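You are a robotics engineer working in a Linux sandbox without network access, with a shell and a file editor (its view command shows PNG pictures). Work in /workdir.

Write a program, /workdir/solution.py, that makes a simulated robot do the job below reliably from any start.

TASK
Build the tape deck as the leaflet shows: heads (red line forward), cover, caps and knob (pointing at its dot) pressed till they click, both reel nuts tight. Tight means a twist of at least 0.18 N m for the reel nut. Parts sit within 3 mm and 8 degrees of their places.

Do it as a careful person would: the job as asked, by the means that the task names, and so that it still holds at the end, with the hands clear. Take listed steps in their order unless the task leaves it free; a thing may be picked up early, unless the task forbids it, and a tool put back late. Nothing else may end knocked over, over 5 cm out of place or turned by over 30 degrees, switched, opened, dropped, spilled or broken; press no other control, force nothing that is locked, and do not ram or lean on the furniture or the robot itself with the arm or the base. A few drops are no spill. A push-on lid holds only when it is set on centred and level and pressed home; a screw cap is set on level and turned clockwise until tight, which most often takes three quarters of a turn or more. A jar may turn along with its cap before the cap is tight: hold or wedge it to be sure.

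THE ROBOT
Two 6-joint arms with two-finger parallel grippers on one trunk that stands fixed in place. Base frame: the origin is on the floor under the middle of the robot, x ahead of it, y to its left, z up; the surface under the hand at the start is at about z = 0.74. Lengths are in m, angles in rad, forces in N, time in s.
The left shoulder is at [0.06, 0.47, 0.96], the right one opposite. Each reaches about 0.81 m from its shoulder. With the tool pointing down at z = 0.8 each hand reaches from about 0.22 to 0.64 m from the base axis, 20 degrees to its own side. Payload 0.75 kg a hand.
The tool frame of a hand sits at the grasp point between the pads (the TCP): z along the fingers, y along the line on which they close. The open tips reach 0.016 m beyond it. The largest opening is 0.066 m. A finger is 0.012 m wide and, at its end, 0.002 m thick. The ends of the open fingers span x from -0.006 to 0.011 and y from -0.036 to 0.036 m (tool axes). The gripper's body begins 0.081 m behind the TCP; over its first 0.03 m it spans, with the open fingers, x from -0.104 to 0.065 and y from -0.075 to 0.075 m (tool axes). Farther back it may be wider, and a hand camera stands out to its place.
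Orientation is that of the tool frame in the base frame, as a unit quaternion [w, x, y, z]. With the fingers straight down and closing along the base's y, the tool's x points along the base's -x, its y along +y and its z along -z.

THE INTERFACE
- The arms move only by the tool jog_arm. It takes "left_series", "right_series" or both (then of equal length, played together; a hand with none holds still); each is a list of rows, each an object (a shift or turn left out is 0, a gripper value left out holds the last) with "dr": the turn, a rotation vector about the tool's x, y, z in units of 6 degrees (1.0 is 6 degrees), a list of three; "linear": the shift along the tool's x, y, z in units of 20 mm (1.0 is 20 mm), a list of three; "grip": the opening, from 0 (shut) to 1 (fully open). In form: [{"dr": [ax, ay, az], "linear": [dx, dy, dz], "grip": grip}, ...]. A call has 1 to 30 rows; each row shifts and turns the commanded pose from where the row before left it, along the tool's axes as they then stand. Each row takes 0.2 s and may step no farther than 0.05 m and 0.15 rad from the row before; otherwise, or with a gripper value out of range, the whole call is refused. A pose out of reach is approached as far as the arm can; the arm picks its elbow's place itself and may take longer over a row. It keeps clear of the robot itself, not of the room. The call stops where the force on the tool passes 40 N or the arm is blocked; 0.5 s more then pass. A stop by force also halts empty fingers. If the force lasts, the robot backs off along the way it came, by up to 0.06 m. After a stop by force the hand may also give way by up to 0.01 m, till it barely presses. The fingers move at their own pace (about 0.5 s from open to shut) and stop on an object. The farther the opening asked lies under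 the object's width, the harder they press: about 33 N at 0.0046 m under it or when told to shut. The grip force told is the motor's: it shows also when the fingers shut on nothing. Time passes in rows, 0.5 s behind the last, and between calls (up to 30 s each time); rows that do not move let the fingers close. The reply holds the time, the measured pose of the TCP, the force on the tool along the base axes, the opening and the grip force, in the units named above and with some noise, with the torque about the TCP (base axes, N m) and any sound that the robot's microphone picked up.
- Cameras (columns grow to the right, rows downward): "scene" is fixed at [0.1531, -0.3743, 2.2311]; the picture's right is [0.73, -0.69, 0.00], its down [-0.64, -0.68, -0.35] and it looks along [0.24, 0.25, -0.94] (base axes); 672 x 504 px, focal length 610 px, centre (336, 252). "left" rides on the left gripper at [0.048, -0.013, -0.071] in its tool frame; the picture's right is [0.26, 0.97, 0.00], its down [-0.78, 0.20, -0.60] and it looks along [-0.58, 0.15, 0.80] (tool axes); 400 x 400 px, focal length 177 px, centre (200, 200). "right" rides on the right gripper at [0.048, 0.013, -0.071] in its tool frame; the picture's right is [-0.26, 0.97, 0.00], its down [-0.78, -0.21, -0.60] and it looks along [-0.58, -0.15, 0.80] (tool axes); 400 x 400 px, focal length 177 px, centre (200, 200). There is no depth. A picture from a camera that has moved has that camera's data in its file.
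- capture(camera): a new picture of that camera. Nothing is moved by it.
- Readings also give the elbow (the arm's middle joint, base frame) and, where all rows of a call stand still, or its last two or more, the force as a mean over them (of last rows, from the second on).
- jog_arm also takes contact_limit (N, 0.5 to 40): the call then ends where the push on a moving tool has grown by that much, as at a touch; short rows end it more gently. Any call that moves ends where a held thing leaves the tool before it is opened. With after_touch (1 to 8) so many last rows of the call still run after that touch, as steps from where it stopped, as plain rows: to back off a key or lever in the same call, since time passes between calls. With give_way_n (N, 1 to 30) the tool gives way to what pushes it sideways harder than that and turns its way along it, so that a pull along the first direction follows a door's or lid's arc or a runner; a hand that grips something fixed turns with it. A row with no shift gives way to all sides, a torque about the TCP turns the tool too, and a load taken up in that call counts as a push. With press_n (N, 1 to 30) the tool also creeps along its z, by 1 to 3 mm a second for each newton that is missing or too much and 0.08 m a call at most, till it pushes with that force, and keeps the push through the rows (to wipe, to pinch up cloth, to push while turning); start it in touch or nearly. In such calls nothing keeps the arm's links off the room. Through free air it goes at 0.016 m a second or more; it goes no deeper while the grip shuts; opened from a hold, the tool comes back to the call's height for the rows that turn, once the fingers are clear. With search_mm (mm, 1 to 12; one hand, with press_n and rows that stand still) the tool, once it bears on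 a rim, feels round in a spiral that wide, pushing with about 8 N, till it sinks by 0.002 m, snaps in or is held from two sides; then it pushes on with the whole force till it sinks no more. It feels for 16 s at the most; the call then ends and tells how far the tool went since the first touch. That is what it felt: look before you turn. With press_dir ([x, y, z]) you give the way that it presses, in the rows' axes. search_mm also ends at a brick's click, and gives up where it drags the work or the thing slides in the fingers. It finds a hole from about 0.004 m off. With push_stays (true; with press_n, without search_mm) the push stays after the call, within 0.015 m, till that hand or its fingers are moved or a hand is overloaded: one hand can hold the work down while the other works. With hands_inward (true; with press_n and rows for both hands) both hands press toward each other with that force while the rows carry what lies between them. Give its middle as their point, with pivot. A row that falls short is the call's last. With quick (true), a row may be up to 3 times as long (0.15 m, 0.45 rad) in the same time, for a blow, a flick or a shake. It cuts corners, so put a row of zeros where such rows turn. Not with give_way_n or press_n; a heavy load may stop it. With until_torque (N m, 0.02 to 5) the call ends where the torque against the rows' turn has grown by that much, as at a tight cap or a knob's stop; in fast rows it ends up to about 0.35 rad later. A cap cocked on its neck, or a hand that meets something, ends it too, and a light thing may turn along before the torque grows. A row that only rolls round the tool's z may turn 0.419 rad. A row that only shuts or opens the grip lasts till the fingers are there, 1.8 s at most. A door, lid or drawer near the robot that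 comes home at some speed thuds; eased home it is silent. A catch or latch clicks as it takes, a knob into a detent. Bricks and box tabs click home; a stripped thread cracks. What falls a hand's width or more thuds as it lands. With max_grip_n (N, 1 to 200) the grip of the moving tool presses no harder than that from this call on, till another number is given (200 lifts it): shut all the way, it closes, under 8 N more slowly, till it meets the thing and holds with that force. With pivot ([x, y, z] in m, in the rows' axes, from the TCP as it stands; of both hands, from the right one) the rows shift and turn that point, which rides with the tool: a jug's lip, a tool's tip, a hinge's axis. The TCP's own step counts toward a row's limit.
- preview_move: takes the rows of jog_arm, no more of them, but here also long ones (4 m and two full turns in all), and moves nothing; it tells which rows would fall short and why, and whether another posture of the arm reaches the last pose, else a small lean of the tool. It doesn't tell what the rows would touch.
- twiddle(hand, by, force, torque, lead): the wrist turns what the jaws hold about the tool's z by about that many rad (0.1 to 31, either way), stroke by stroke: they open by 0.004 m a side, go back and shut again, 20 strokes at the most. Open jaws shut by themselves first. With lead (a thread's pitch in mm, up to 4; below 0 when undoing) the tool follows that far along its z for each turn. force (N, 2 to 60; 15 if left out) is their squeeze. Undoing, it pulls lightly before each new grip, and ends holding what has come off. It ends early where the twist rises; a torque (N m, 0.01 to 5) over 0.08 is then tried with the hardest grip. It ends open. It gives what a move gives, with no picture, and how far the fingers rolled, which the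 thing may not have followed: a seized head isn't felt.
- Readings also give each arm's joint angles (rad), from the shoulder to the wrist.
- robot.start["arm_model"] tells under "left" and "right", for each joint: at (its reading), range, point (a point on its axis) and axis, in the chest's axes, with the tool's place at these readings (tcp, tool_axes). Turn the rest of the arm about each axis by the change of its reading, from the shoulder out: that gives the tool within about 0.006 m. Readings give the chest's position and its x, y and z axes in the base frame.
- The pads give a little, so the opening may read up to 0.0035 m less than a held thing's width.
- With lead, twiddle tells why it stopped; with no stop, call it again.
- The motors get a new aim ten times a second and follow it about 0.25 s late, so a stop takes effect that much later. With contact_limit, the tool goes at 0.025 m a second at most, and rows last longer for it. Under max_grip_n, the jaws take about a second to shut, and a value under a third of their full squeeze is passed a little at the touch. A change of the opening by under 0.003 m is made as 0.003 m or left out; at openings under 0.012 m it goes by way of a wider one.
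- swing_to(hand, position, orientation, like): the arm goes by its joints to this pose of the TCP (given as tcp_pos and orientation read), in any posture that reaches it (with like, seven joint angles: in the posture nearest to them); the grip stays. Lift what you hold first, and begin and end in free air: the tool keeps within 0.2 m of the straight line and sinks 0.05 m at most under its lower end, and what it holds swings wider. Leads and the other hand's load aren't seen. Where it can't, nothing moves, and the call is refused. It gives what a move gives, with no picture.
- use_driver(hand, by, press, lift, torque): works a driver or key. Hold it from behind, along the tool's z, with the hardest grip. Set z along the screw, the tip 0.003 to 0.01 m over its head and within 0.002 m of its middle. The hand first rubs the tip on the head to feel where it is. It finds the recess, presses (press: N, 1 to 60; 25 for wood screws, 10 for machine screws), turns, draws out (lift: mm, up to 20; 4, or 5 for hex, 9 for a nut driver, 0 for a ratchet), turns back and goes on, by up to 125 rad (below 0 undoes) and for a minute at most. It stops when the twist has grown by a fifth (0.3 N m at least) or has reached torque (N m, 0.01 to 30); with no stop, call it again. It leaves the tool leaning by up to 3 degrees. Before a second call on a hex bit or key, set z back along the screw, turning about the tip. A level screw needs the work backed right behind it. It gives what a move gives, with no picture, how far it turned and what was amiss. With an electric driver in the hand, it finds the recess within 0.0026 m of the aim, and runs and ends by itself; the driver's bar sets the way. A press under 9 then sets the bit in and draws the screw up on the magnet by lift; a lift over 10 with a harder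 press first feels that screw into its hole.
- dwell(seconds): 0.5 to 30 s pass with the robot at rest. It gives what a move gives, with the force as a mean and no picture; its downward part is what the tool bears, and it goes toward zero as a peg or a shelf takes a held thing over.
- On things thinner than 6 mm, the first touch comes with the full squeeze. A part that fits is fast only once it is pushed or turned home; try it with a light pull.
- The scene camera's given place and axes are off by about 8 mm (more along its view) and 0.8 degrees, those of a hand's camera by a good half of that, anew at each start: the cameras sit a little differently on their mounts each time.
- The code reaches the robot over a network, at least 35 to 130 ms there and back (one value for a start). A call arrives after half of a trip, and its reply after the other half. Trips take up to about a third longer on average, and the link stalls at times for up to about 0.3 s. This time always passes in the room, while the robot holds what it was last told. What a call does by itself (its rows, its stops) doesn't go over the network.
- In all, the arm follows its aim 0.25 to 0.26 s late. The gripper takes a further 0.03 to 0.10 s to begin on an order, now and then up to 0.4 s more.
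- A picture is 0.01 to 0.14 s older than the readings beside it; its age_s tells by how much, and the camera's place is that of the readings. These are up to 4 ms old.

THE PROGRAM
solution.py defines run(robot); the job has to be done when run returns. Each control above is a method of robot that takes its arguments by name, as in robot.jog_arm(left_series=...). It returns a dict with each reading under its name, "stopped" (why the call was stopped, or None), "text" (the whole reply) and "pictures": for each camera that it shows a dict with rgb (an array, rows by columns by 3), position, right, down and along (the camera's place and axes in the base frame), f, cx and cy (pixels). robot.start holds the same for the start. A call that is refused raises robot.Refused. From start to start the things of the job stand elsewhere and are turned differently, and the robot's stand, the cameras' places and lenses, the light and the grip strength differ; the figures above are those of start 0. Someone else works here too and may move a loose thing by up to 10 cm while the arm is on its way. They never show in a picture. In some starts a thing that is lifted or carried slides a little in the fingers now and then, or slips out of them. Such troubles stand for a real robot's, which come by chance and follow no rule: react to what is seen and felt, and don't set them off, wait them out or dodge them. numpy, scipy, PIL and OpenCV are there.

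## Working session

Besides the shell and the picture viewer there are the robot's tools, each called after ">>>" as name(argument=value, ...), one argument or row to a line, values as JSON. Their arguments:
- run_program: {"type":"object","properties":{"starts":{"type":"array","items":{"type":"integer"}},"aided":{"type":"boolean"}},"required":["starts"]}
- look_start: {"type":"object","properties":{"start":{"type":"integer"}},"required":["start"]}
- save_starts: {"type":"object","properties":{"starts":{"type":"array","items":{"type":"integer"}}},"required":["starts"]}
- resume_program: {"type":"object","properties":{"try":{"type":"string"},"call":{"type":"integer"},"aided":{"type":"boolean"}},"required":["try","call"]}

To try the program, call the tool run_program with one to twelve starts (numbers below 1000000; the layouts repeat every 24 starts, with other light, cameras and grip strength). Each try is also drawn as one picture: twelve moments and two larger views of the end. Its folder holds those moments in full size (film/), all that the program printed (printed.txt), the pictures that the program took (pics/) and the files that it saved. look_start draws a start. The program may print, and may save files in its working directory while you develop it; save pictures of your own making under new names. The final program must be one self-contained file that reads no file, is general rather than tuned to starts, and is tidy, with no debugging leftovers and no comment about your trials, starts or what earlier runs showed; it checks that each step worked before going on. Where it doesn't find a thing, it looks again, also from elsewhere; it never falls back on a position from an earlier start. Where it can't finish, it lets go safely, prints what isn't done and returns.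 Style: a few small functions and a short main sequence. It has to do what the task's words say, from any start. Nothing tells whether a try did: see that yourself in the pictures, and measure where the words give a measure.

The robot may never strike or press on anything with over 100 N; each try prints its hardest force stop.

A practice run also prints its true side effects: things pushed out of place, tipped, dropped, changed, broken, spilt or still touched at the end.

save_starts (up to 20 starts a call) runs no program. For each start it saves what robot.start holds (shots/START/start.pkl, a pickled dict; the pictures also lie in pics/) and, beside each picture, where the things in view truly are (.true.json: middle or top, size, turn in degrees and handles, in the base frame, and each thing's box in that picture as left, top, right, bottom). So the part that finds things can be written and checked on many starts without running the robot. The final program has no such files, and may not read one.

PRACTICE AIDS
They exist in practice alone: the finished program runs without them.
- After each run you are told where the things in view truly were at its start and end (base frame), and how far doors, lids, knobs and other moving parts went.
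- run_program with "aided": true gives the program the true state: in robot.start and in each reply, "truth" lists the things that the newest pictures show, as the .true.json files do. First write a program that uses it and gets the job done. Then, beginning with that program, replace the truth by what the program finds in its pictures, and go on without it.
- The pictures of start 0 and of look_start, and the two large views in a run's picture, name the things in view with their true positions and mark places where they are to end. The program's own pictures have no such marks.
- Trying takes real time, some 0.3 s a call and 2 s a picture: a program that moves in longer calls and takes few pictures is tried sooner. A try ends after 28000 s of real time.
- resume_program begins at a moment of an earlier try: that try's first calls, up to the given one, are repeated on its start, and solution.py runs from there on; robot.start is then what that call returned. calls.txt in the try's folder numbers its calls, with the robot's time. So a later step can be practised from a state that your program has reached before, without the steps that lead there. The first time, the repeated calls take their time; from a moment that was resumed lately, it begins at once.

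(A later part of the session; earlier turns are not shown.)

```bash
cd /workdir && cat src/c_arm.py; ls dev runs | head -150; cat dev/hooks.py dev/exp8.py
```

```text
# ---------------------------------------------------------------- an arm with its camera

PLAY = np.array([4, 9, 4, 2.5, 2.5, 2]) * MM        # how far each joint trails its aim by friction, rad
SLACK = np.array([15, 32, 15, 12, 12, 10]) * MM     # a step back that surely reverses each joint
SAG = np.array([0, 8.5, 0, 0, 0, 0]) * MM
STIFFNESS = np.array([150, 270, 350, 80, 100, 50])  # N m per rad
TRAVEL_COST = np.array([1, 1, 1, .5, .5, .35])


def rows_between(A, B):
    """Rows of jog_arm that lead from pose A to pose B."""
    x = untwist(inv(A) @ B)
    n = int(max(norm(x[:3]) / .047, norm(x[3:]) / .145)) + 1
    return [{'linear': (twist(-x * i / n)[:3, :3] @ x[:3] / n / .02).tolist(), 'dr': (x[3:] / n / (6 * DEG)).tolist()}
            for i in range(n)]


class Arm:
    """Moves one arm. Its calibration holds base pose (6), joint offsets (6) and camera mounting (6)."""

    def __init__(self, robot, name, heard):
        """Both arms note in heard what snaps in or pops out."""
        self.robot, self.name, self.side = robot, name, 1 if name == 'right' else -1
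        self.signs = np.array([self.side, 1, 1, self.side, 1, self.side])
        self.shoulder = np.array([.06, -.47 * self.side, .96])
        self.lag, self.opening, self.load, self.heard = np.zeros(6), OPEN, None, heard
        self.read(robot.start)
        picture = robot.start['pictures'][name]
        axes = Rotation.from_matrix(np.array([picture[k] for k in ('right', 'down', 'along')]).T).as_matrix()
        self.nominal_mount = inv(forward(self.q)) @ frame(axes, picture['position'] - self.shoulder)
        self.guess_deck(np.array([.49, -.11, .812]))

    def guess_deck(self, middle):
        """Starts the calibration afresh, with the deck about there in the robot's frame."""
        self.cal = np.r_[self.shoulder - middle, np.zeros(15)]
        self.doubt = np.diag(np.r_[.05, .05, .01, .003, .003, .05, 1e-4, [.05] * 5, [.005] * 3, [.008] * 3] ** 2)

    def read(self, reply):
        """Takes in a reply; the finely read places of tool and elbow sharpen the coarse joint angles."""
        self.reply, get = reply, lambda key: np.array(reply[f'{self.name}_{key}'])
        tool = frame(Rotation.from_quat(np.roll(get('orientation'), -1)).as_matrix(), get('tcp_pos') - self.shoulder)
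        coarse = np.delete(get('joint angles'), 2) * self.signs

        def misfit(q):
            elbow, M = links(q)
            return np.r_[untwist(inv(tool) @ M) * [8, 8, 8, .7, .7, .7], q - coarse,
                         8 * (elbow[:3, 3] + self.shoulder - get('elbow'))]
        error, J = slopes(misfit, coarse)
        self.q = coarse - np.linalg.lstsq(J, error, rcond=None)[0]
        self.width, self.force = float(get('gripper_width')), get('force')
        return reply

    def tool(self, q=None, cal=None):
        """True tool pose at the joint readings q."""
        q, cal = self.q if q is None else q, self.cal if cal is None else cal
        return twist(cal[:6]) @ forward(q + cal[6:12])

    def mount(self, cal=None):
        return self.nominal_mount @ twist((self.cal if cal is None else cal)[12:])

    def outlines(self):
        """Point sets that stand for this arm and its load in a Room."""
        elbow, wrist = place(twist(self.cal[:6]) @ links(self.q)[0], [0, 0, 0]), place(self.tool(), -HAND * EZ)
        forearm = np.concatenate([joint + circle(.06) + .05 * EZ for joint in (elbow, wrist)])
        return [forearm, place(self.tool(), HULL), place(self.tool(), self.load)]

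    def solve(self, tools):
        """Joint readings, shape (..., 2, 6), that put the tool there; NaN beyond reach or limits."""
        q = inverse(inv(twist(self.cal[:6])) @ tools) - self.cal[6:12]
        q[~((q > LOW) & (q < HIGH)).all(-1)] = np.nan
        near = np.isfinite(q[..., 0]) & (tools[..., None, 0, 3] < self.cal[0] + .36)
        q[near] = np.where(clear_of_self(forward(q[near]))[:, None], q[near], np.nan)
        return q

    def nearest(self, tool, q=None):
        """The joint readings for a tool pose that lie next to q."""
        q = self.q if q is None else q
        options = inverse(inv(twist(self.cal[:6])) @ tool) - self.cal[6:12]
        options = q + (options - q + np.pi) % (2 * np.pi) - np.pi
        best = options[np.argmin(np.nan_to_num(abs(options - q).sum(1), nan=99))]
        if not ((best > LOW - .07) & (best < HIGH + .05)).all():
            raise Trouble('a pose is out of reach')
        return best

    def jog(self, rows, **options):
        """Plays rows; it is trouble if the held part is lost, or if the hand meets something while it is not meant to press."""
        for i in range(0, len(rows), 30):
            reply = self.read(self.robot.jog_arm(**{self.name + '_series': rows[i:i + 30]}, **options))
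            stopped = reply['stopped'] or ''
            self.heard += re.findall(r'\b(snap|pop)\b', reply['text'])
            if stopped or 'press_n' in options:
                self.lag = SAG
            if self.load is not None and (self.width < .4 * self.opening or 'left the tool' in stopped):
                self.load = None
                raise Trouble('it has slipped out of the fingers')
            if ('passed its limit' in stopped or 'blocked' in stopped) and not {'press_n', 'contact_limit'} & set(options):
                raise Trouble(f'the {self.name} hand has met something')
            if stopped:
                break
        return self.reply

    @property
    def clicked(self):
        return self.heard[-1:] == ['snap']

    def follow(self, path, **options):
        """Leads the joints through a path, aiming ahead of it by their friction."""
        rows, last, aim = [], self.q, forward(self.q + self.lag - SAG)
        for q in path:
            self.lag = np.clip(self.lag + 12 * np.sign(q - last) * np.maximum(abs(q - last) - 1e-3, 0), -PLAY, PLAY)
            last, before, aim = q, aim, forward(q + self.lag - SAG)
            rows += rows_between(before, aim)
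        return self.jog(rows + [{}], **options)

    def line(self, goal, step=.02, **options):
        """Moves the tool straight to a pose."""
        start, path = self.tool(), [self.q]
        x = untwist(inv(start) @ goal)
        n = int(max(norm(x[:3]) / step, norm(x[3:]) / .12)) + 1
        for i in range(1, n + 1):
            path.append(self.nearest(start @ twist(x * i / n), path[-1]))
        return self.follow(path[1:], **options)

    def rise(self, height, **options):
        return self.line(shift(z=height) @ self.tool(), **options)

    def settle(self, goal, tolerance=.9 * MM, point=(0, 0, TIP)):
        """Brings a point of the tool to where the goal pose has it, every joint's play taken up for going down."""
        target = self.nearest(goal)
        sinking = self.nearest(shift(z=-2 * MM) @ goal) - target
        way = np.where(sinking > 0, 1, -1)
        for attempt in range(11):
            miss = place(goal, point) - place(self.tool(), point)
            if attempt and norm(miss * [1, 1, .5]) < tolerance * max(1, attempt / 3.5):
                return True
            share = 1 if attempt == 0 or norm(miss) > 3 * MM else .6
            before = self.q + self.lag - SAG
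            self.lag = way * PLAY
            aim = self.q + share * (target - self.q) + self.lag - SAG
            poses = forward(np.array([before] + [aim - way * SLACK * k for k in (1, 1, .3, 0)]))
            self.jog([row for A, B in zip(poses, poses[1:]) for row in rows_between(A, B)] + [{}])
        return False

    def press(self, force, rows=2, way=-EZ, **options):
        """Pushes with a force, then takes the push off again."""
        if not self.jog([{}] * rows, press_n=force, press_dir=(way @ self.tool()[:3, :3]).tolist(), **options)['stopped']:
            self.ease_off(way)

    def ease_off(self, way=-EZ):
        """A stop at the slightest touch draws the arm's aim back to where the tool is."""
        self.jog([{'linear': (.4 * way @ self.tool()[:3, :3]).tolist()}], contact_limit=.5)

    def bear_down(self, force):
        """Pushes hard on what the hand touches; the aim leans so that the soft joints add no push to the side."""
        J = slopes(lambda q: self.tool(q)[:3, 3], self.q)[1]
        way = unit(-J / STIFFNESS @ J[2])
        self.press(min(-force * way[2], 30), 14, way)

    def pull(self, goal, force):
        """Aims so that the tool, held back at the goal, pulls with about that force; tells what it feels and how far it trails."""
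        aim = self.nearest(goal) + force @ slopes(lambda q: self.tool(q)[:3, 3], self.q)[1] / STIFFNESS
        self.jog(rows_between(forward(self.q + self.lag - SAG), forward(aim - SAG)) + [{}])
        self.lag = aim - self.q
        return self.force, norm((self.tool(aim) - self.tool())[:3, 3])

    def route(self, goal, room):
        """A joint path to the goal, arched as much as it takes to clear the room."""
        t = np.linspace(0, 1, 60)[:, None]
        plain = [-size * np.eye(6)[joint] for size in (0, .06, .12, .2, .3, .45, .6) for joint in (1, 2)]
        wild = np.linspace(.1, 1, 400)[:, None] * RANDOM.normal([0, -.5, -.3, 0, 0, 0], [.3, .4, .6, .5, .7, .5], (400, 6))
        for arch in [*plain, *wild]:
            path = self.q + t * (goal - self.q) + arch * np.minimum(1, 5 * np.minimum(t, 1 - t))
            path[:, 2] = np.maximum(path[:, 2], min(self.q[2], goal[2], .5))
            free = room.clearance(self.tool(path), self.opening, self.load)
            wanted = np.minimum(.03, np.minimum(free[0] + t[:, 0] * .15, free[-1] + (1 - t[:, 0]) * .15) - .004)
            within = (path > np.minimum(LOW, self.q) - .08) & (path < np.maximum(HIGH, self.q) + .06)
            if (free > wanted).all() and within.all() and clear_of_self(forward(path[10:-10])).all():
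                break
        else:
            raise Trouble('no free way')
        tools = forward(path)
        size = np.max([norm(np.diff(tools[:, :3, 3], axis=0), axis=1) / .04, abs(np.diff(path, axis=0)).max(1) / .2,
                       norm(np.diff(tools[:, :3, :3], axis=0), axis=(1, 2)) / .19], 0)
        gone = np.r_[0, np.cumsum(size + 1e-9)]
        marks = np.linspace(0, gone[-1], int(gone[-1]) + 2)[1:]
        return np.stack([np.interp(marks, gone, joint) for joint in path.T], 1)

    def travel(self, goal, room):
        for _ in range(4):
            self.follow(self.route(goal, room))
            if abs(self.q - goal).max() < .08:
                return
        raise Trouble(f'the {self.name} arm does not get where it should')

    def park(self, room):
        goal = np.r_[-.25 * self.side, -.75, 1.9, self.q[3:]]
        if abs(self.q - goal).max() > .1:
            self.travel(goal, room)

    def grip(self, width, **options):
        self.opening, self.load = min(width, OPEN), None
        if abs(self.width - self.opening) > MM:
            self.jog([{'grip': self.opening / OPEN}], **options)

    def aim_camera(self, target, distance, room, direction=-EZ, heading=None):
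        """Joint readings that show the target above the fingertips, seen as nearly along direction as may be."""
        azimuth, slant, roll, extra = grid(np.arange(16) * np.pi / 8, np.arange(0, 61, 10) * DEG, np.arange(18) * np.pi / 9, [0, .04, .1])
        rays = turn(EZ, azimuth) @ turn(EY, np.pi - slant) @ turn(EZ, roll)
        tools = frame(p=target) @ rays @ shift(z=-distance - extra) @ turn(EX, -.25) @ inv(self.mount())
        q = self.solve(tools)
        beam = np.stack(grid([-.012, 0, .012], [-.012, 0, .012], np.arange(-.15, -.03, .008)), -1)
        beams = place(frame(p=target) @ rays[::54], beam).reshape(-1, 9, len(beam) // 9, 3)
        hidden = ((room.above(beams, 0) < 0) | (beams[..., ::2] < self.cal[:3:2] + PLATFORM + .01).all(-1)).any(2).mean(1)
        cost = 6 * angle_between(rays[:, :3, 2], direction) + 30 * extra + 8 * np.repeat(hidden, 54)
        cost = cost[:, None] + .5 * abs(q - self.q) @ TRAVEL_COST + .7 * strain(q)
        if heading is not None:
            cost += 3 * angle_between(-rays[:, :3, 1], np.array([np.cos(heading), np.sin(heading), 0]))[:, None]
        order = np.argsort(cost.ravel())[:np.isfinite(cost).sum()]
        for batch in np.array_split(order, 12):
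            free = batch[room.clearance(tools[batch // 2], self.opening) > .025]
            if len(free):
                return q.reshape(-1, 6)[free[0]]
        raise Trouble('no view of that place')

    def snap(self):
        return Picture(self, self.robot.capture(camera=self.name)['pictures'][self.name])

dev:
ba0.py
ba1.pkl
ba1.py
ba2.py
ba3.pkl
ba3.py
ba4.pkl
ba4.py
ba5.py
cfg.py
colours.pkl
cramp.py
cramp2.py
decks.pkl
decks.py
dry.py
edit.py
exp1.py
exp10.py
exp11.py
exp12.py
exp2.py
exp3.py
exp4.py
exp5.py
exp6.py
exp7.py
exp8.py
exp9.py
gap.py
geo.py
gripview.py
hooks.py
j.sh
k2.py
kinfit.py
kit.py
o.py
off.py
p.py
selfcol.pkl
st.sh
strip.py
sum.py
t_acc.py
t_cov.py
t_cov2.py
t_drags.py
t_drags2.py
t_fail.py
t_far.py
t_hook.py
t_hook2.py
t_hook3.py
t_hook4.py
t_ins.py
t_loc.py
t_mem.py
t_plan.py
t_stock.py
t_survey.py
tidy1.py
top.py
v.py
vis0.py

runs:
003_start1
004_start0
005_start3
006_start3
007_start3
008_start3
009_start3
010_start3
011_start3
011_start4
012_start19
013_start0
013_start1
013_start11
013_start14
013_start16
013_start17
013_start18
013_start2
013_start20
013_start23
013_start5
013_start9
014_start24
014_start25
014_start27
014_start28
014_start29
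014_start30
014_start31
014_start32
015_start28
016_start28
017_start24
017_start30
018_start24
018_start30
019_start30
020_start48
020_start49
020_start50
020_start51
020_start52
020_start53
020_start54
020_start55
020_start56
020_start57
020_start58
020_start59
021_start48
021_start50
021_start53
021_start54
022_start60
022_start61
022_start62
022_start63
022_start64
022_start65
022_start66
022_start67
022_start68
022_start69
022_start70
022_start71
023_start61
023_start62
023_start63
023_start65
023_start66
023_start71
024_start61
024_start62
024_start63
024_start70
024_start71
025_start73
025_start75
025_start79
025_start83
025_start84


# ==== development hooks
import pickle, time, sys, glob, os, traceback
np.set_printoptions(precision=2, suppress=True, linewidth=220)
_log = open('dev.txt', 'w'); _calls = open('jog.txt', 'w'); _meta = open('meta.pkl', 'wb'); _state = dict(n=0, clock=0, truth=None)
def say(*a): print('%4d %5.0f' % (_state['n'], _state['clock']), *a, file=_log, flush=True)
def note(**k): pickle.dump(dict(k, n=_state['n']), _meta); _meta.flush()
class Proxy:
    def __init__(self, robot): self.robot, self.start, self.Refused = robot, robot.start, robot.Refused
    def __getattr__(self, name):
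        def call(**k):
            if _state['clock'] > _state.get('limit', 1e9): raise TimeoutError('dev time limit')
            r = getattr(self.robot, name)(**k); _state['n'] += 1; _state['clock'] = r.get('clock', _state['clock']); _state['truth'] = r.get('truth'); return r
        return call
_snap = Arm.snap
def _snap2(self):
    p = _snap(self); p.n = _state['n']
    note(pic=True, arm=self.name, q=p.q, width=p.width, f=p.focal, cal=self.cal, mount=self.nominal_mount, white=getattr(self, 'white', None), by=sys._getframe(1).f_code.co_name + '<' + sys._getframe(2).f_code.co_name, truth=_state['truth'])
    return p
Arm.snap = _snap2
_jog = Arm.jog
def _jog2(self, rows, **o):
    try: r = _jog(self, rows, **o)
    except Trouble: _logjog(self, self.reply, rows, o); raise
    _logjog(self, r, rows, o); return r
def _logjog(self, r, rows, o):
    o = {k: v for k, v in o.items() if k not in ('press_dir', 'pivot')}
    print(_state['n'], r['clock'], self.name[0], sys._getframe(2).f_code.co_name, len(rows), o or '', r['stopped'] or '', 'q', np.round(self.q * 1e3).astype(int), 'tip', place(self.tool(), [TIP_MIDDLE, 0, TIP]) * 1e3, 'w %.1f' % (self.width * 1e3), 'F', r[self.name + '_force'], 'T', r[self.name + '_ft_torque'], 'G', r[self.name + '_grip_force'],
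          '|', ' / '.join(l for l in r['text'].split('\n') if not l.startswith(('left_', 'right_', 'chest', 'clock'))), file=_calls, flush=True)
Arm.jog = _jog2
def _signature(rgb): return cv2.resize(np.float32(rgb), (32, 24), interpolation=cv2.INTER_AREA)
def save(job, name):
    pickle.dump(dict(sig=_state.get('sig'), n=_state['n'], arms=[{k: v for k, v in a.__dict__.items() if k in ('cal', 'doubt', 'nominal_mount', 'white', 'lag', 'opening', 'load', 'q', 'width')} for a in job.arms],
                     parts=[{k: v for k, v in p.__dict__.items() if k != 'shape'} for p in job.parts]), open(name, 'wb'))
def load(job, D, moving=False):
    for a, d in zip(job.arms, D['arms']): a.__dict__.update({k: v for k, v in d.items() if moving or k in ('cal', 'doubt', 'nominal_mount', 'white')})
    job.parts = []
    for d in D['parts']: p = Part(d['kind'], d['pose'], d['score']); p.__dict__.update(d); job.parts.append(p)
def begin(robot):
    """A job after its survey, from an earlier run of this start if there is one."""
    sig = _signature(robot.start['pictures']['scene']['rgb']); job = Bench(Proxy(robot))
    for f in sorted(glob.glob('/workdir/runs/*/inspected.pkl'))[::-1] * CACHE + sorted(glob.glob('/workdir/runs/*/stock.pkl'))[::-1] * CACHE:
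        g = os.path.dirname(f) + '/pics/000_scene.png'
        if os.path.exists(g) and abs(_signature(cv2.imread(g)[..., ::-1]) - sig).mean() < .7:
            D = pickle.load(open(f, 'rb'))
            load(job, D); say('loaded', f); _state['start'] = int(f.split('start')[-1].split('/')[0])
            for a in job.arms: a.park(job.room())
            return job
    job.survey(); save(job, 'stock.pkl'); return job
_print = print
def print(*a, **k):
    if 'file' in k: _print(*a, **k)
    else: say('PRINT', *a)
def inspect_all(bench):
    say('missing', missing(bench.parts))
    for kind in missing(bench.parts):
        bench.seek(kind)
    for p in sorted([p for p in bench.parts if p.kind not in FIXTURES and not p.checked], key=lambda p: p.middle[1]):
        if p in bench.parts:
            try:
                q = bench.inspect(p)
                if not q or q.kind != p.kind: say('LOST', p.kind); bench.seek(p.kind, p.middle)
            except Trouble as e: say('TROUBLE', e)
    say('missing', missing(bench.parts))
    save(bench, 'inspected.pkl')
def run(robot):
    try:
        first = 0
        if RESUME:
            folder = glob.glob('/workdir/runs/' + RESUME[0])[0]
            fake = Proxy(robot); fake.start = pickle.load(open('/workdir/shots/%d/start.pkl' % (int(folder.split('start')[-1]) % 24), 'rb'))
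            bench = Bench(fake); D = pickle.load(open(folder + '/after%d.pkl' % RESUME[1], 'rb')); load(bench, D, True); _state['n'] = RESUME[2] if len(RESUME) > 2 else D['n']; first = RESUME[1] + 1
            for a in bench.arms: a.read(robot.start); a.opening = min(OPEN, a.width); a.load = None
            _state['clock'] = robot.start['clock']
        else:
            bench = begin(robot)
            if INSPECT: _state['limit'] = 1500; inspect_all(bench)
        only = ONLY.get(_state.get('start')) if isinstance(ONLY, dict) else ONLY
        for i, step in list(enumerate(STEPS))[first:]:
            if only and i not in only: continue
            say('=====', i, step.kind); _state['limit'] = _state['clock'] + (LIMIT + 400 if i > 17 else LIMIT)
            try:
                do_step(bench, step)
            except (Failure, TimeoutError) as e:
                say('FAILED', e); _print('FAILED', i, e); _state['limit'] = _state['clock'] + 60
                for arm in bench.arms: let_go(arm, bench.room())
                if not GO_ON: break
            save(bench, 'after%d.pkl' % i)
        _state['limit'] = _state['clock'] + 60
        for arm in bench.arms: arm.park(bench.room())
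        say('END')
    except Exception as e:
        say(traceback.format_exc()); _print('CRASH', repr(e))
```

```bash
cd /workdir && cat dev/kit.py && cat dev/t_hook4.py && cat runs/048_start22/dev.txt | tail -20 && ls runs/048_start22 runs/048_start22/pics && cat build.sh dev/st.sh
```

```text
import numpy as np, pickle, time
from scipy.spatial.transform import Rotation as Rot
np.set_printoptions(precision=4, suppress=True, linewidth=200)
def rv(v): return Rot.from_rotvec(v).as_matrix()
def lg(R): return Rot.from_matrix(R).as_rotvec()
def unit(v): v = np.asarray(v, float); return v / np.linalg.norm(v)
def pose(r, h):
    q = r[h + '_orientation']
    return np.array(r[h + '_tcp_pos']), Rot.from_quat([q[1], q[2], q[3], q[0]]).as_matrix()
def quat(R):
    q = Rot.from_matrix(R).as_quat(); return [float(q[3]), float(q[0]), float(q[1]), float(q[2])]
DOWN = np.diag([-1., 1, -1])
SH = {'left': np.array([.06, .47, .96]), 'right': np.array([.06, -.47, .96])}
def tool(az, tilt, roll=0):
    """fingers lean outwards along azimuth az by tilt (deg)"""
    return rv([0, 0, np.radians(az)]) @ rv([0, -np.radians(tilt), 0]) @ DOWN @ rv([0, 0, np.radians(roll)])
def azim(h, p): return np.degrees(np.arctan2(p[1] - SH[h][1], p[0] - SH[h][0]))
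class Dev:
    def __init__(s, robot):
        s.r = robot; s.last = robot.start; s.log = [('start', {}, robot.start)]
        s.cmd = {h: pose(robot.start, h) for h in SH}
    def call(s, name, **k):
        r = getattr(s.r, name)(**k); s.log.append((name, k, r))
        if 'clock' in r: s.last = r
        return r
    def pose(s, h): return pose(s.last, h)
    def swing(s, h, p, R, like=None):
        k = dict(hand=h, position=[float(x) for x in p], orientation=quat(R))
        if like is not None: k['like'] = [float(x) for x in like]
        try: r = s.call('swing_to', **k)
        except s.r.Refused as e:
            print('refused', e); return None
        s.cmd[h] = (np.array(p, float), R); return r
    def rows(s, h, p, R=None, step=.02, rstep=.12, n=None):
        p0, R0 = s.cmd[h]; R = R0 if R is None else R; p = np.array(p, float)
        w = lg(R0.T @ R)
        n = n or max(1, int(np.ceil(max(np.linalg.norm(p - p0) / step, np.linalg.norm(w) / rstep))))
        out = []
        for i in range(n):
            Ri = R0 @ rv(w * i / n)
            out.append({'linear': [float(x) for x in Ri.T @ (p - p0) / n / .02], 'dr': [float(x) for x in w / n / np.radians(6)]})
        s.cmd[h] = (p, R)
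        return out
    def move(s, h, p, R=None, step=.02, rstep=.12, n=None, **k):
        rows = s.rows(h, p, R, step, rstep, n)
        for i in range(0, len(rows), 30):
            r = s.call('jog_arm', **{h + '_series': rows[i:i + 30]}, **k)
        return r
    def grip(s, h, w, **k):
        return s.call('jog_arm', **{h + '_series': [{'grip': float(min(1, w / .066))}]}, **k)
    def shot(s, cam, tag=''):
        r = s.call('capture', camera=cam); s.log[-1] = ('capture', {'camera': cam, 'tag': tag, 'state': {k: v for k, v in s.last.items() if k not in ('pictures', 'truth')}}, r)
        return r['pictures'][cam]
    def show(s, h, tag=''):
        r = s.last; p, R = s.pose(h); pc, Rc = s.cmd[h]
        print(tag, 't', r['clock'], 'p', p, 'err', (p - pc) * 1000, 'rot', np.degrees(lg(R @ Rc.T)), 'F', r[h + '_force'], 'w', r[h + '_gripper_width'], 'q', r[h + '_joint angles'], r['stopped'])
    def save(s, name='log.pkl'):
        pickle.dump(s.log, open(name, 'wb'))
JI = [0, 1, 3, 4, 5, 6]
class Kin:
    def __init__(s, start, h):
        m = start['arm_model'][h]; s.h = h
        s.at = np.array(m['at'])[JI]; s.rng = np.array(m['range'])[JI]
        s.pt = np.array(m['point'])[JI] + start['chest position']
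        s.ax = np.array([unit(m['axis'][j]) for j in JI])
        s.tcp = np.array(m['tcp']) + start['chest position']
        s.R0 = Rot.from_matrix(np.array(m['tool_axes']).T).as_matrix()
    def fk(s, q, jac=False):
        R = np.eye(3); t = np.zeros(3); A = []; P = []
        for i in range(6):
            A.append(R @ s.ax[i]); P.append(R @ s.pt[i] + t)
            Ri = rv(s.ax[i] * (q[i] - s.at[i])); t = t + R @ (s.pt[i] - Ri @ s.pt[i]); R = R @ Ri
        p = R @ s.tcp + t
        if jac: return p, R @ s.R0, np.vstack([np.cross(A, p - np.array(P)).T, np.array(A).T]), np.array(P)
        return p, R @ s.R0
    def ik(s, p, R, q):
        q = np.array(q, float)
        for _ in range(100):
            p0, R0, J, _P = s.fk(q, True); e = np.r_[p - p0, lg(R @ R0.T)]
            if np.abs(e).max() < 1e-7: break
            dq = np.linalg.solve(J.T @ J + 1e-6 * np.eye(6), J.T @ e); q += dq * min(1, .3 / np.abs(dq).max())
        return q
    def joints(s, r):
        h = s.h; q0 = np.array(r[h + '_joint angles'])[JI]; p, R = pose(r, h); q = q0.copy()
        for _ in range(2):
            p0, R0, J, P = s.fk(q, True)
            Je = np.zeros((3, 6)); Je[:, :2] = np.cross(J[3:, :2].T, P[2] - P[:2]).T
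            A = np.vstack([J[:3] / 1e-4, J[3:] / 8e-4, np.eye(6) / 8e-4, Je / 1e-4])
            b = np.r_[(p - p0) / 1e-4, lg(R @ R0.T) / 8e-4, (q0 - q) / 8e-4, (r[h + '_elbow'] - P[2]) / 1e-4]
            q = q + np.linalg.lstsq(A, b, rcond=None)[0]
        return q
LO = np.array([-3.054, -1.815, .035, -3.054, -1.833, -3.054]); HI = np.array([3.054, 1.222, 3.107, 3.054, 2.199, 3.054])
def aik(h, p, R):
    w = np.asarray(p) - .2 * R[:, 2] - SH[h]; q1 = np.arctan2(w[1], w[0]); r = np.hypot(w[0], w[1]); D = np.linalg.norm(w)
    a, b, off = np.hypot(.0595, .3), .3, np.arctan2(.0595, .3)
    c = (D * D - a * a - b * b) / (2 * a * b)
    if abs(c) > 1: return []
    e = np.arccos(c); q2 = np.arctan2(r, w[2]) - np.arctan2(b * np.sin(e), a + b * np.cos(e)) - off; q3 = e + off
    M = (rv([0, 0, q1]) @ rv([0, q2 + q3, 0])).T @ R; out = []
    for s in (1, -1):
        q = np.array([q1, q2, q3, np.arctan2(s * M[1, 2], s * M[0, 2]), s * np.arccos(np.clip(M[2, 2], -1, 1)), np.arctan2(s * M[2, 1], -s * M[2, 0])])
        if h == 'left': q *= [-1, 1, 1, -1, 1, -1]
        if (q > LO).all() and (q < HI).all(): out.append(q)
    return out
def afk(h, q):
    q = np.array(q, float) * ([-1, 1, 1, -1, 1, -1] if h == 'left' else 1)
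    A = rv([0, 0, q[0]]) @ rv([0, q[1], 0]); B = A @ rv([0, q[2], 0]); R = B @ rv([0, 0, q[3]]) @ rv([0, q[4], 0]) @ rv([0, 0, q[5]])
    return SH[h] + A @ [.0595, 0, .3] + B @ [0, 0, .3] + .2 * R[:, 2], R
def jmove(d, h, q1, rate=.09):
    q0 = np.array(d.last[h + '_joint angles'])[JI]; n = int(np.ceil(np.abs(q1 - q0).sum() / rate / 1.5)) + 2; rows = []
    for i in range(1, n + 1): rows += d.rows(h, *afk(h, q0 + (q1 - q0) * i / n), step=.045, rstep=.14)
    for i in range(0, len(rows), 30): r = d.call('jog_arm', **{h + '_series': rows[i:i + 30]})
    return r
exec(open('/workdir/dev/t_hook.py').read().split('CASES=')[0])
CASES=[(46,16,'erase head',(144,232),None),(48,40,'erase head',(145,232),None),(46,16,'erase head',(97,225),2),(46,16,'erase head',(39,191),2),(42,134,'record head',(175,313),None),(48,20,'play head',(90,222),None),(48,11,'erase head',(26,209),None)]
for run,start,kind,xy,way in CASES:
    b=bench_from(run,start); xy=np.array(xy)*MM
    p=min([p for p in b.parts if p.kind==kind],key=lambda p:norm(p.middle[:2]-xy))
    if way==2: p.pose=shift(*xy,TABLE)@turn(EZ,1.1)@rests(kind)[2]
    else: p.pose[:2,3]=xy
    angles=np.arange(-45,46,7.5)
    poses=frame(p=p.middle)@turn(EZ,angles*DEG)@frame(p.pose[:3,:3])
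    g=flank_grasps(kind); out=[]
    for extra in (0,.006):
        G=Grasps(g.frames,g.widths+extra,g.costs)
        out.append(np.min([(Reaches(arm,poses,G,b.room(p),True,p.shape.hull).cost+g.costs).min(1) for arm in b.arms],0).round(1))
    print(start,kind,xy*1e3,'x axis',p.pose[:3,0].round(2)); print('  ',out[0]); print('  ',out[1])
  18    32 Traceback (most recent call last):
  File "solution.py", line 2306, in run
    bench = begin(robot)
  File "solution.py", line 2265, in begin
    job.survey(); save(job, 'stock.pkl'); return job
    ~~~~~~~~~~^^
  File "solution.py", line 1612, in survey
    of_deck += learn_arm(arm, room)
               ~~~~~~~~~^^^^^^^^^^^
  File "solution.py", line 605, in learn_arm
    raise Trouble(f'the {arm.name} camera does not agree with its arm')
<run_path>.Trouble: the right camera does not agree with its arm

runs/048_start22:
calls.txt
dev.txt
film
film.png
jog.txt
meta.pkl
pics
printed.txt
solution.py

runs/048_start22/pics:
000_left.json
000_left.png
000_right.json
000_right.png
000_scene.json
000_scene.png
004_right.json
004_right.png
006_right.json
006_right.png
009_right.json
009_right.png
011_right.json
011_right.png
014_right.json
014_right.png
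018_right.json
018_right.png
021_right.json
021_right.png
023_right.json
023_right.png
#!/bin/sh
# build.sh [dev files...] : solution.py from src/, with optional dev files appended
cd /workdir; cat src/*.py "$@" > solution.py; python3 -m py_compile solution.py && wc -l solution.py
#!/bin/sh
# st.sh run start step [grep -v pattern]
awk -v s="$3" '/=====/{on=($4==s)} on' /workdir/runs/0$1_start$2/dev.txt | grep -vE "${4:-identify|lined up|at grasp}" | sed -E 's/ +/ /g; s/\[ /[/g; s/ \]/]/g; s/np\.//g' | cut -c1-${5:-150}
```

```bash
cd /workdir && dev/st.sh 48 11 2 | cut -c1-220 | head -70; echo; dev/st.sh 48 23 2 | cut -c1-220 | head -70; cat dev/exp12.py
```

```text
 247 519 ===== 2 play head
 255 528 orient play head 3 0.00 0.00
 255 528 inspected play head [368.73 -127.45 -64.5] -> guide roller [369.94 -138.61 -55.92] up [0.01 0.83 0.56] score 0.65
 261 534 seek play head 3 [382 -91 -64] 0.41 [137 -26 18] 0.27
 269 541 orient play head 2 0.00 0.00
 269 541 inspected play head [382.38 -91.2 -64.5] -> play head [383.36 -94.56 -58.28] up [0.83 0.56 -0.02] score 0.74
 277 546 orient play head 2 0.00 0.00
 277 546 inspected play head [383.36 -94.56 -58.28] -> play head [382.46 -103.42 -59.34] up [0.84 -0.12 -0.53] score 0.71
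 277 546 PRINT Trouble with the play head: there is no way to get at it.
 277 546 TROUBLE there is no way to get at it
 280 559 deck 1.00 [-0.29 0.08 -0. 0. 0. 0.16]
 288 567 orient play head 0 0.00 0.00
 288 567 inspected play head [382.46 -103.42 -59.34] -> play head [369.43 -135.98 -56.34] up [-0.12 -0.53 -0.84] score 0.85
 288 567 PRINT Trouble with the play head: no way to slide the deck.
 288 567 TROUBLE no way to slide the deck
 291 579 deck 1.00 [-0.07 -0.29 -0. 0. 0. 0.65]
 299 586 orient play head 1 0.00 0.00
 299 586 inspected play head [369.43 -135.98 -56.34] -> play head [371.96 -128.75 -64.5] up [0. 0. -1.] score 0.65
 299 586 PRINT Trouble with the play head: no way to slide the deck.
 299 586 TROUBLE no way to slide the deck
 302 597 deck 1.00 [-0.16 0.36 -0. 0. 0. 1.34]
 310 604 orient play head 2 0.00 0.00
 310 604 inspected play head [371.96 -128.75 -64.5] -> play head [370.45 -135.73 -59.33] up [0.84 -0.01 0.54] score 0.83
 310 604 PRINT Trouble with the play head: no way to slide the deck.
 310 604 TROUBLE no way to slide the deck
 313 615 deck 1.00 [0.06 -0.09 -0. 0. 0. 0.74]
 321 622 orient play head 1 0.00 0.00
 321 622 inspected play head [370.45 -135.73 -59.33] -> play head [367.85 -137.15 -60.75] up [0.65 -0.35 0.67] score 0.83
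 321 622 PRINT Trouble with the play head: no way to slide the deck.
 321 622 TROUBLE no way to slide the deck
 324 633 deck 1.00 [-0.39 -0.15 -0. 0. 0. 0.36]
 332 640 orient play head 1 0.00 0.00
 332 640 inspected play head [367.85 -137.15 -60.75] -> guide roller [367.21 -140.78 -61.38] up [-0.09 0.71 -0.7] score 0.66
 338 645 seek play head 3 [383 -92 -64] 0.37 [137 -32 18] 0.28
 346 651 orient play head 3 0.00 0.00
 346 651 inspected play head [383.43 -92.34 -64.5] -> play head [377.36 -100.08 -60.62] up [0.69 -0.06 -0.72] score 0.74
 354 657 orient play head 2 0.00 0.00
 354 657 inspected play head [377.36 -100.08 -60.62] -> play head [374.86 -130.94 -63.01] up [0.11 -0.55 -0.83] score 0.84
 354 657 PRINT Trouble with the play head: no way to slide the deck.
 354 657 TROUBLE no way to slide the deck
 357 669 deck 1.00 [-0.06 0.04 -0. 0. 0. 0.71]
 365 676 orient play head 1 0.00 0.00
 365 676 inspected play head [374.86 -130.94 -63.01] -> play head [371.78 -128.89 -64.5] up [0. 0. -1.] score 0.62
 365 676 PRINT Trouble with the play head: no way to slide the deck.
 365 676 TROUBLE no way to slide the deck
 368 687 deck 1.00 [0.36 -0.07 -0. 0. 0. 1.7]
 376 694 orient play head 1 0.00 0.00
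 376 694 inspected play head [371.78 -128.89 -64.5] -> play head [371.08 -129.07 -64.5] up [0. 0. -1.] score 0.64
 376 694 PRINT Trouble with the play head: no way to slide the deck.
 376 694 TROUBLE no way to slide the deck
 378 704 deck 1.00 [-0.44 0.16 -0. 0. 0. 0.33]
 386 710 orient play head 1 0.00 0.00
 386 710 inspected play head [371.08 -129.07 -64.5] -> guide roller [369.87 -138.35 -64.11] up [-0.08 -0.73 0.68] score 0.66
 392 716 seek play head 3 [383 -92 -64] 0.40 [129 -5 10] 0.29
 400 723 orient play head 3 0.00 0.00
 400 723 inspected play head [383.32 -92.16 -64.5] -> play head [382.37 -95.69 -57.33] up [0.02 0.83 -0.55] score 0.70
 408 728 orient play head 1 0.00 0.00
 408 728 inspected play head [382.37 -95.69 -57.33] -> play head [383.77 -94.19 -59.11] up [0.54 -0.84 -0.03] score 0.69
 408 728 PRINT Trouble with the play head: no way to slide the deck.
 408 728 TROUBLE no way to slide the deck
 410 741 deck 1.00 [-0.35 0.31 -0. 0. 0. 0.36]
 418 750 orient play head 3 0.00 0.00
 418 750 inspected play head [383.77 -94.19 -59.11] -> play head [377.97 -120.47 -63.89] up [-0.54 0.83 -0.12] score 0.70
 418 750 PRINT Trouble with the play head: no way to slide the deck.
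 418 750 TROUBLE no way to slide the deck
 420 762 deck 1.00 [0.2 0.07 -0. 0. 0. 0.79]
 428 770 orient play head 3 0.00 0.00
 428 770 inspected play head [377.97 -120.47 -63.89] -> play head [369.76 -136.6 -57.62] up [-0.16 0.83 -0.53] score 0.84
 428 770 PRINT Trouble with the play head: no way to slide the deck.
 428 770 TROUBLE no way to slide the deck

 271 572 ===== 2 play head
 272 576 PRINT One view is left out: no view of that place.
 272 576 PRINT One view is left out: no view of that place.
 272 576 PRINT One view is left out: no view of that place.
 272 576 PRINT One view is left out: no view of that place.
 272 576 PRINT Trouble with the play head: no view of that place.
 272 576 TROUBLE no view of that place
 274 580 deck 1.00 [0.2 0.18 0. -0. -0. 0.48]
 275 584 PRINT One view is left out: no view of that place.
 275 584 PRINT One view is left out: no view of that place.
 275 584 PRINT One view is left out: no view of that place.
 275 584 PRINT One view is left out: no view of that place.
 275 584 PRINT Trouble with the play head: no view of that place.
 275 584 TROUBLE no view of that place
 277 587 deck 1.00 [0.01 0.25 0. -0. -0. 0.27]
 278 590 PRINT One view is left out: no view of that place.
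 278 590 PRINT One view is left out: no view of that place.
 278 590 PRINT One view is left out: no view of that place.
 278 590 PRINT One view is left out: no view of that place.
 278 590 PRINT Trouble with the play head: no view of that place.
 278 590 TROUBLE no view of that place
 280 594 deck 1.00 [0.05 0.38 -0. 0. 0. -0.21]
 281 597 PRINT One view is left out: no view of that place.
 281 597 PRINT One view is left out: no view of that place.
 281 597 PRINT One view is left out: no view of that place.
 281 597 PRINT One view is left out: no view of that place.
 281 597 PRINT Trouble with the play head: no view of that place.
 281 597 TROUBLE no view of that place
 283 600 deck 1.00 [-0.04 0.36 0. -0. -0. 0.57]
 284 604 PRINT One view is left out: no view of that place.
 284 604 PRINT One view is left out: no view of that place.
 284 604 PRINT One view is left out: no view of that place.
 284 604 PRINT One view is left out: no view of that place.
 284 604 PRINT Trouble with the play head: no view of that place.
 284 604 TROUBLE no view of that place
 286 607 deck 1.00 [0.03 0.45 0. -0. -0. 1.04]
 287 610 PRINT One view is left out: no view of that place.
 287 610 PRINT One view is left out: no view of that place.
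 287 610 PRINT One view is left out: no view of that place.
 287 610 PRINT One view is left out: no view of that place.
 287 610 PRINT Trouble with the play head: no view of that place.
 287 610 TROUBLE no view of that place
 289 614 deck 1.00 [-0.07 0.19 0. -0. -0. 0.64]
 290 617 PRINT One view is left out: no view of that place.
 290 617 PRINT One view is left out: no view of that place.
 290 617 PRINT One view is left out: no view of that place.
 290 617 PRINT One view is left out: no view of that place.
 290 617 PRINT Trouble with the play head: no view of that place.
 290 617 TROUBLE no view of that place
 292 620 deck 1.00 [0.15 0.13 0. -0. -0. 0.3]
 293 624 PRINT One view is left out: no view of that place.
 293 624 PRINT One view is left out: no view of that place.
 293 624 PRINT One view is left out: no view of that place.
 293 624 PRINT One view is left out: no view of that place.
 293 624 PRINT Trouble with the play head: no view of that place.
 293 624 TROUBLE no view of that place
 295 627 deck 1.00 [0.32 0.41 0. -0. -0. 0.26]
 296 630 PRINT One view is left out: no view of that place.
 296 630 PRINT One view is left out: no view of that place.
 296 630 PRINT One view is left out: no view of that place.
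 296 630 PRINT One view is left out: no view of that place.
 296 630 PRINT Trouble with the play head: no view of that place.
 296 630 TROUBLE no view of that place
 298 634 deck 1.00 [0.15 0.11 0. -0. -0. 0.3]
 299 637 PRINT One view is left out: no view of that place.
 299 637 PRINT One view is left out: no view of that place.
 299 637 PRINT One view is left out: no view of that place.
 299 637 PRINT One view is left out: no view of that place.
 299 637 PRINT Trouble with the play head: no view of that place.
 299 637 TROUBLE no view of that place
_drag_costs = drag_costs
def drag_costs(plan, move, offsets):
    return _drag_costs(plan, move, offsets) + (60 if move.pose[2, 3] > plan.part.middle[2] and _state.get('force') else 0)
_carry = carry
def carry(bench, part, step, whim, finish=True):
    done = _state.setdefault('forced', set())
    if id(step) not in done and FORCE:
        done.add(id(step)); _state['force'] = True
        try: return drag(bench, part, Plan(bench.arms, part, step, bench.room(part), whim, finish)) if False else _forced(bench, part, step)
        finally: _state['force'] = False
    return _carry(bench, part, step, whim, finish)
def _forced(bench, part, step):
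    plan = Plan(bench.arms, part, step, bench.room(part), 0, True); plan.first_move(); drag(bench, part, plan)
```

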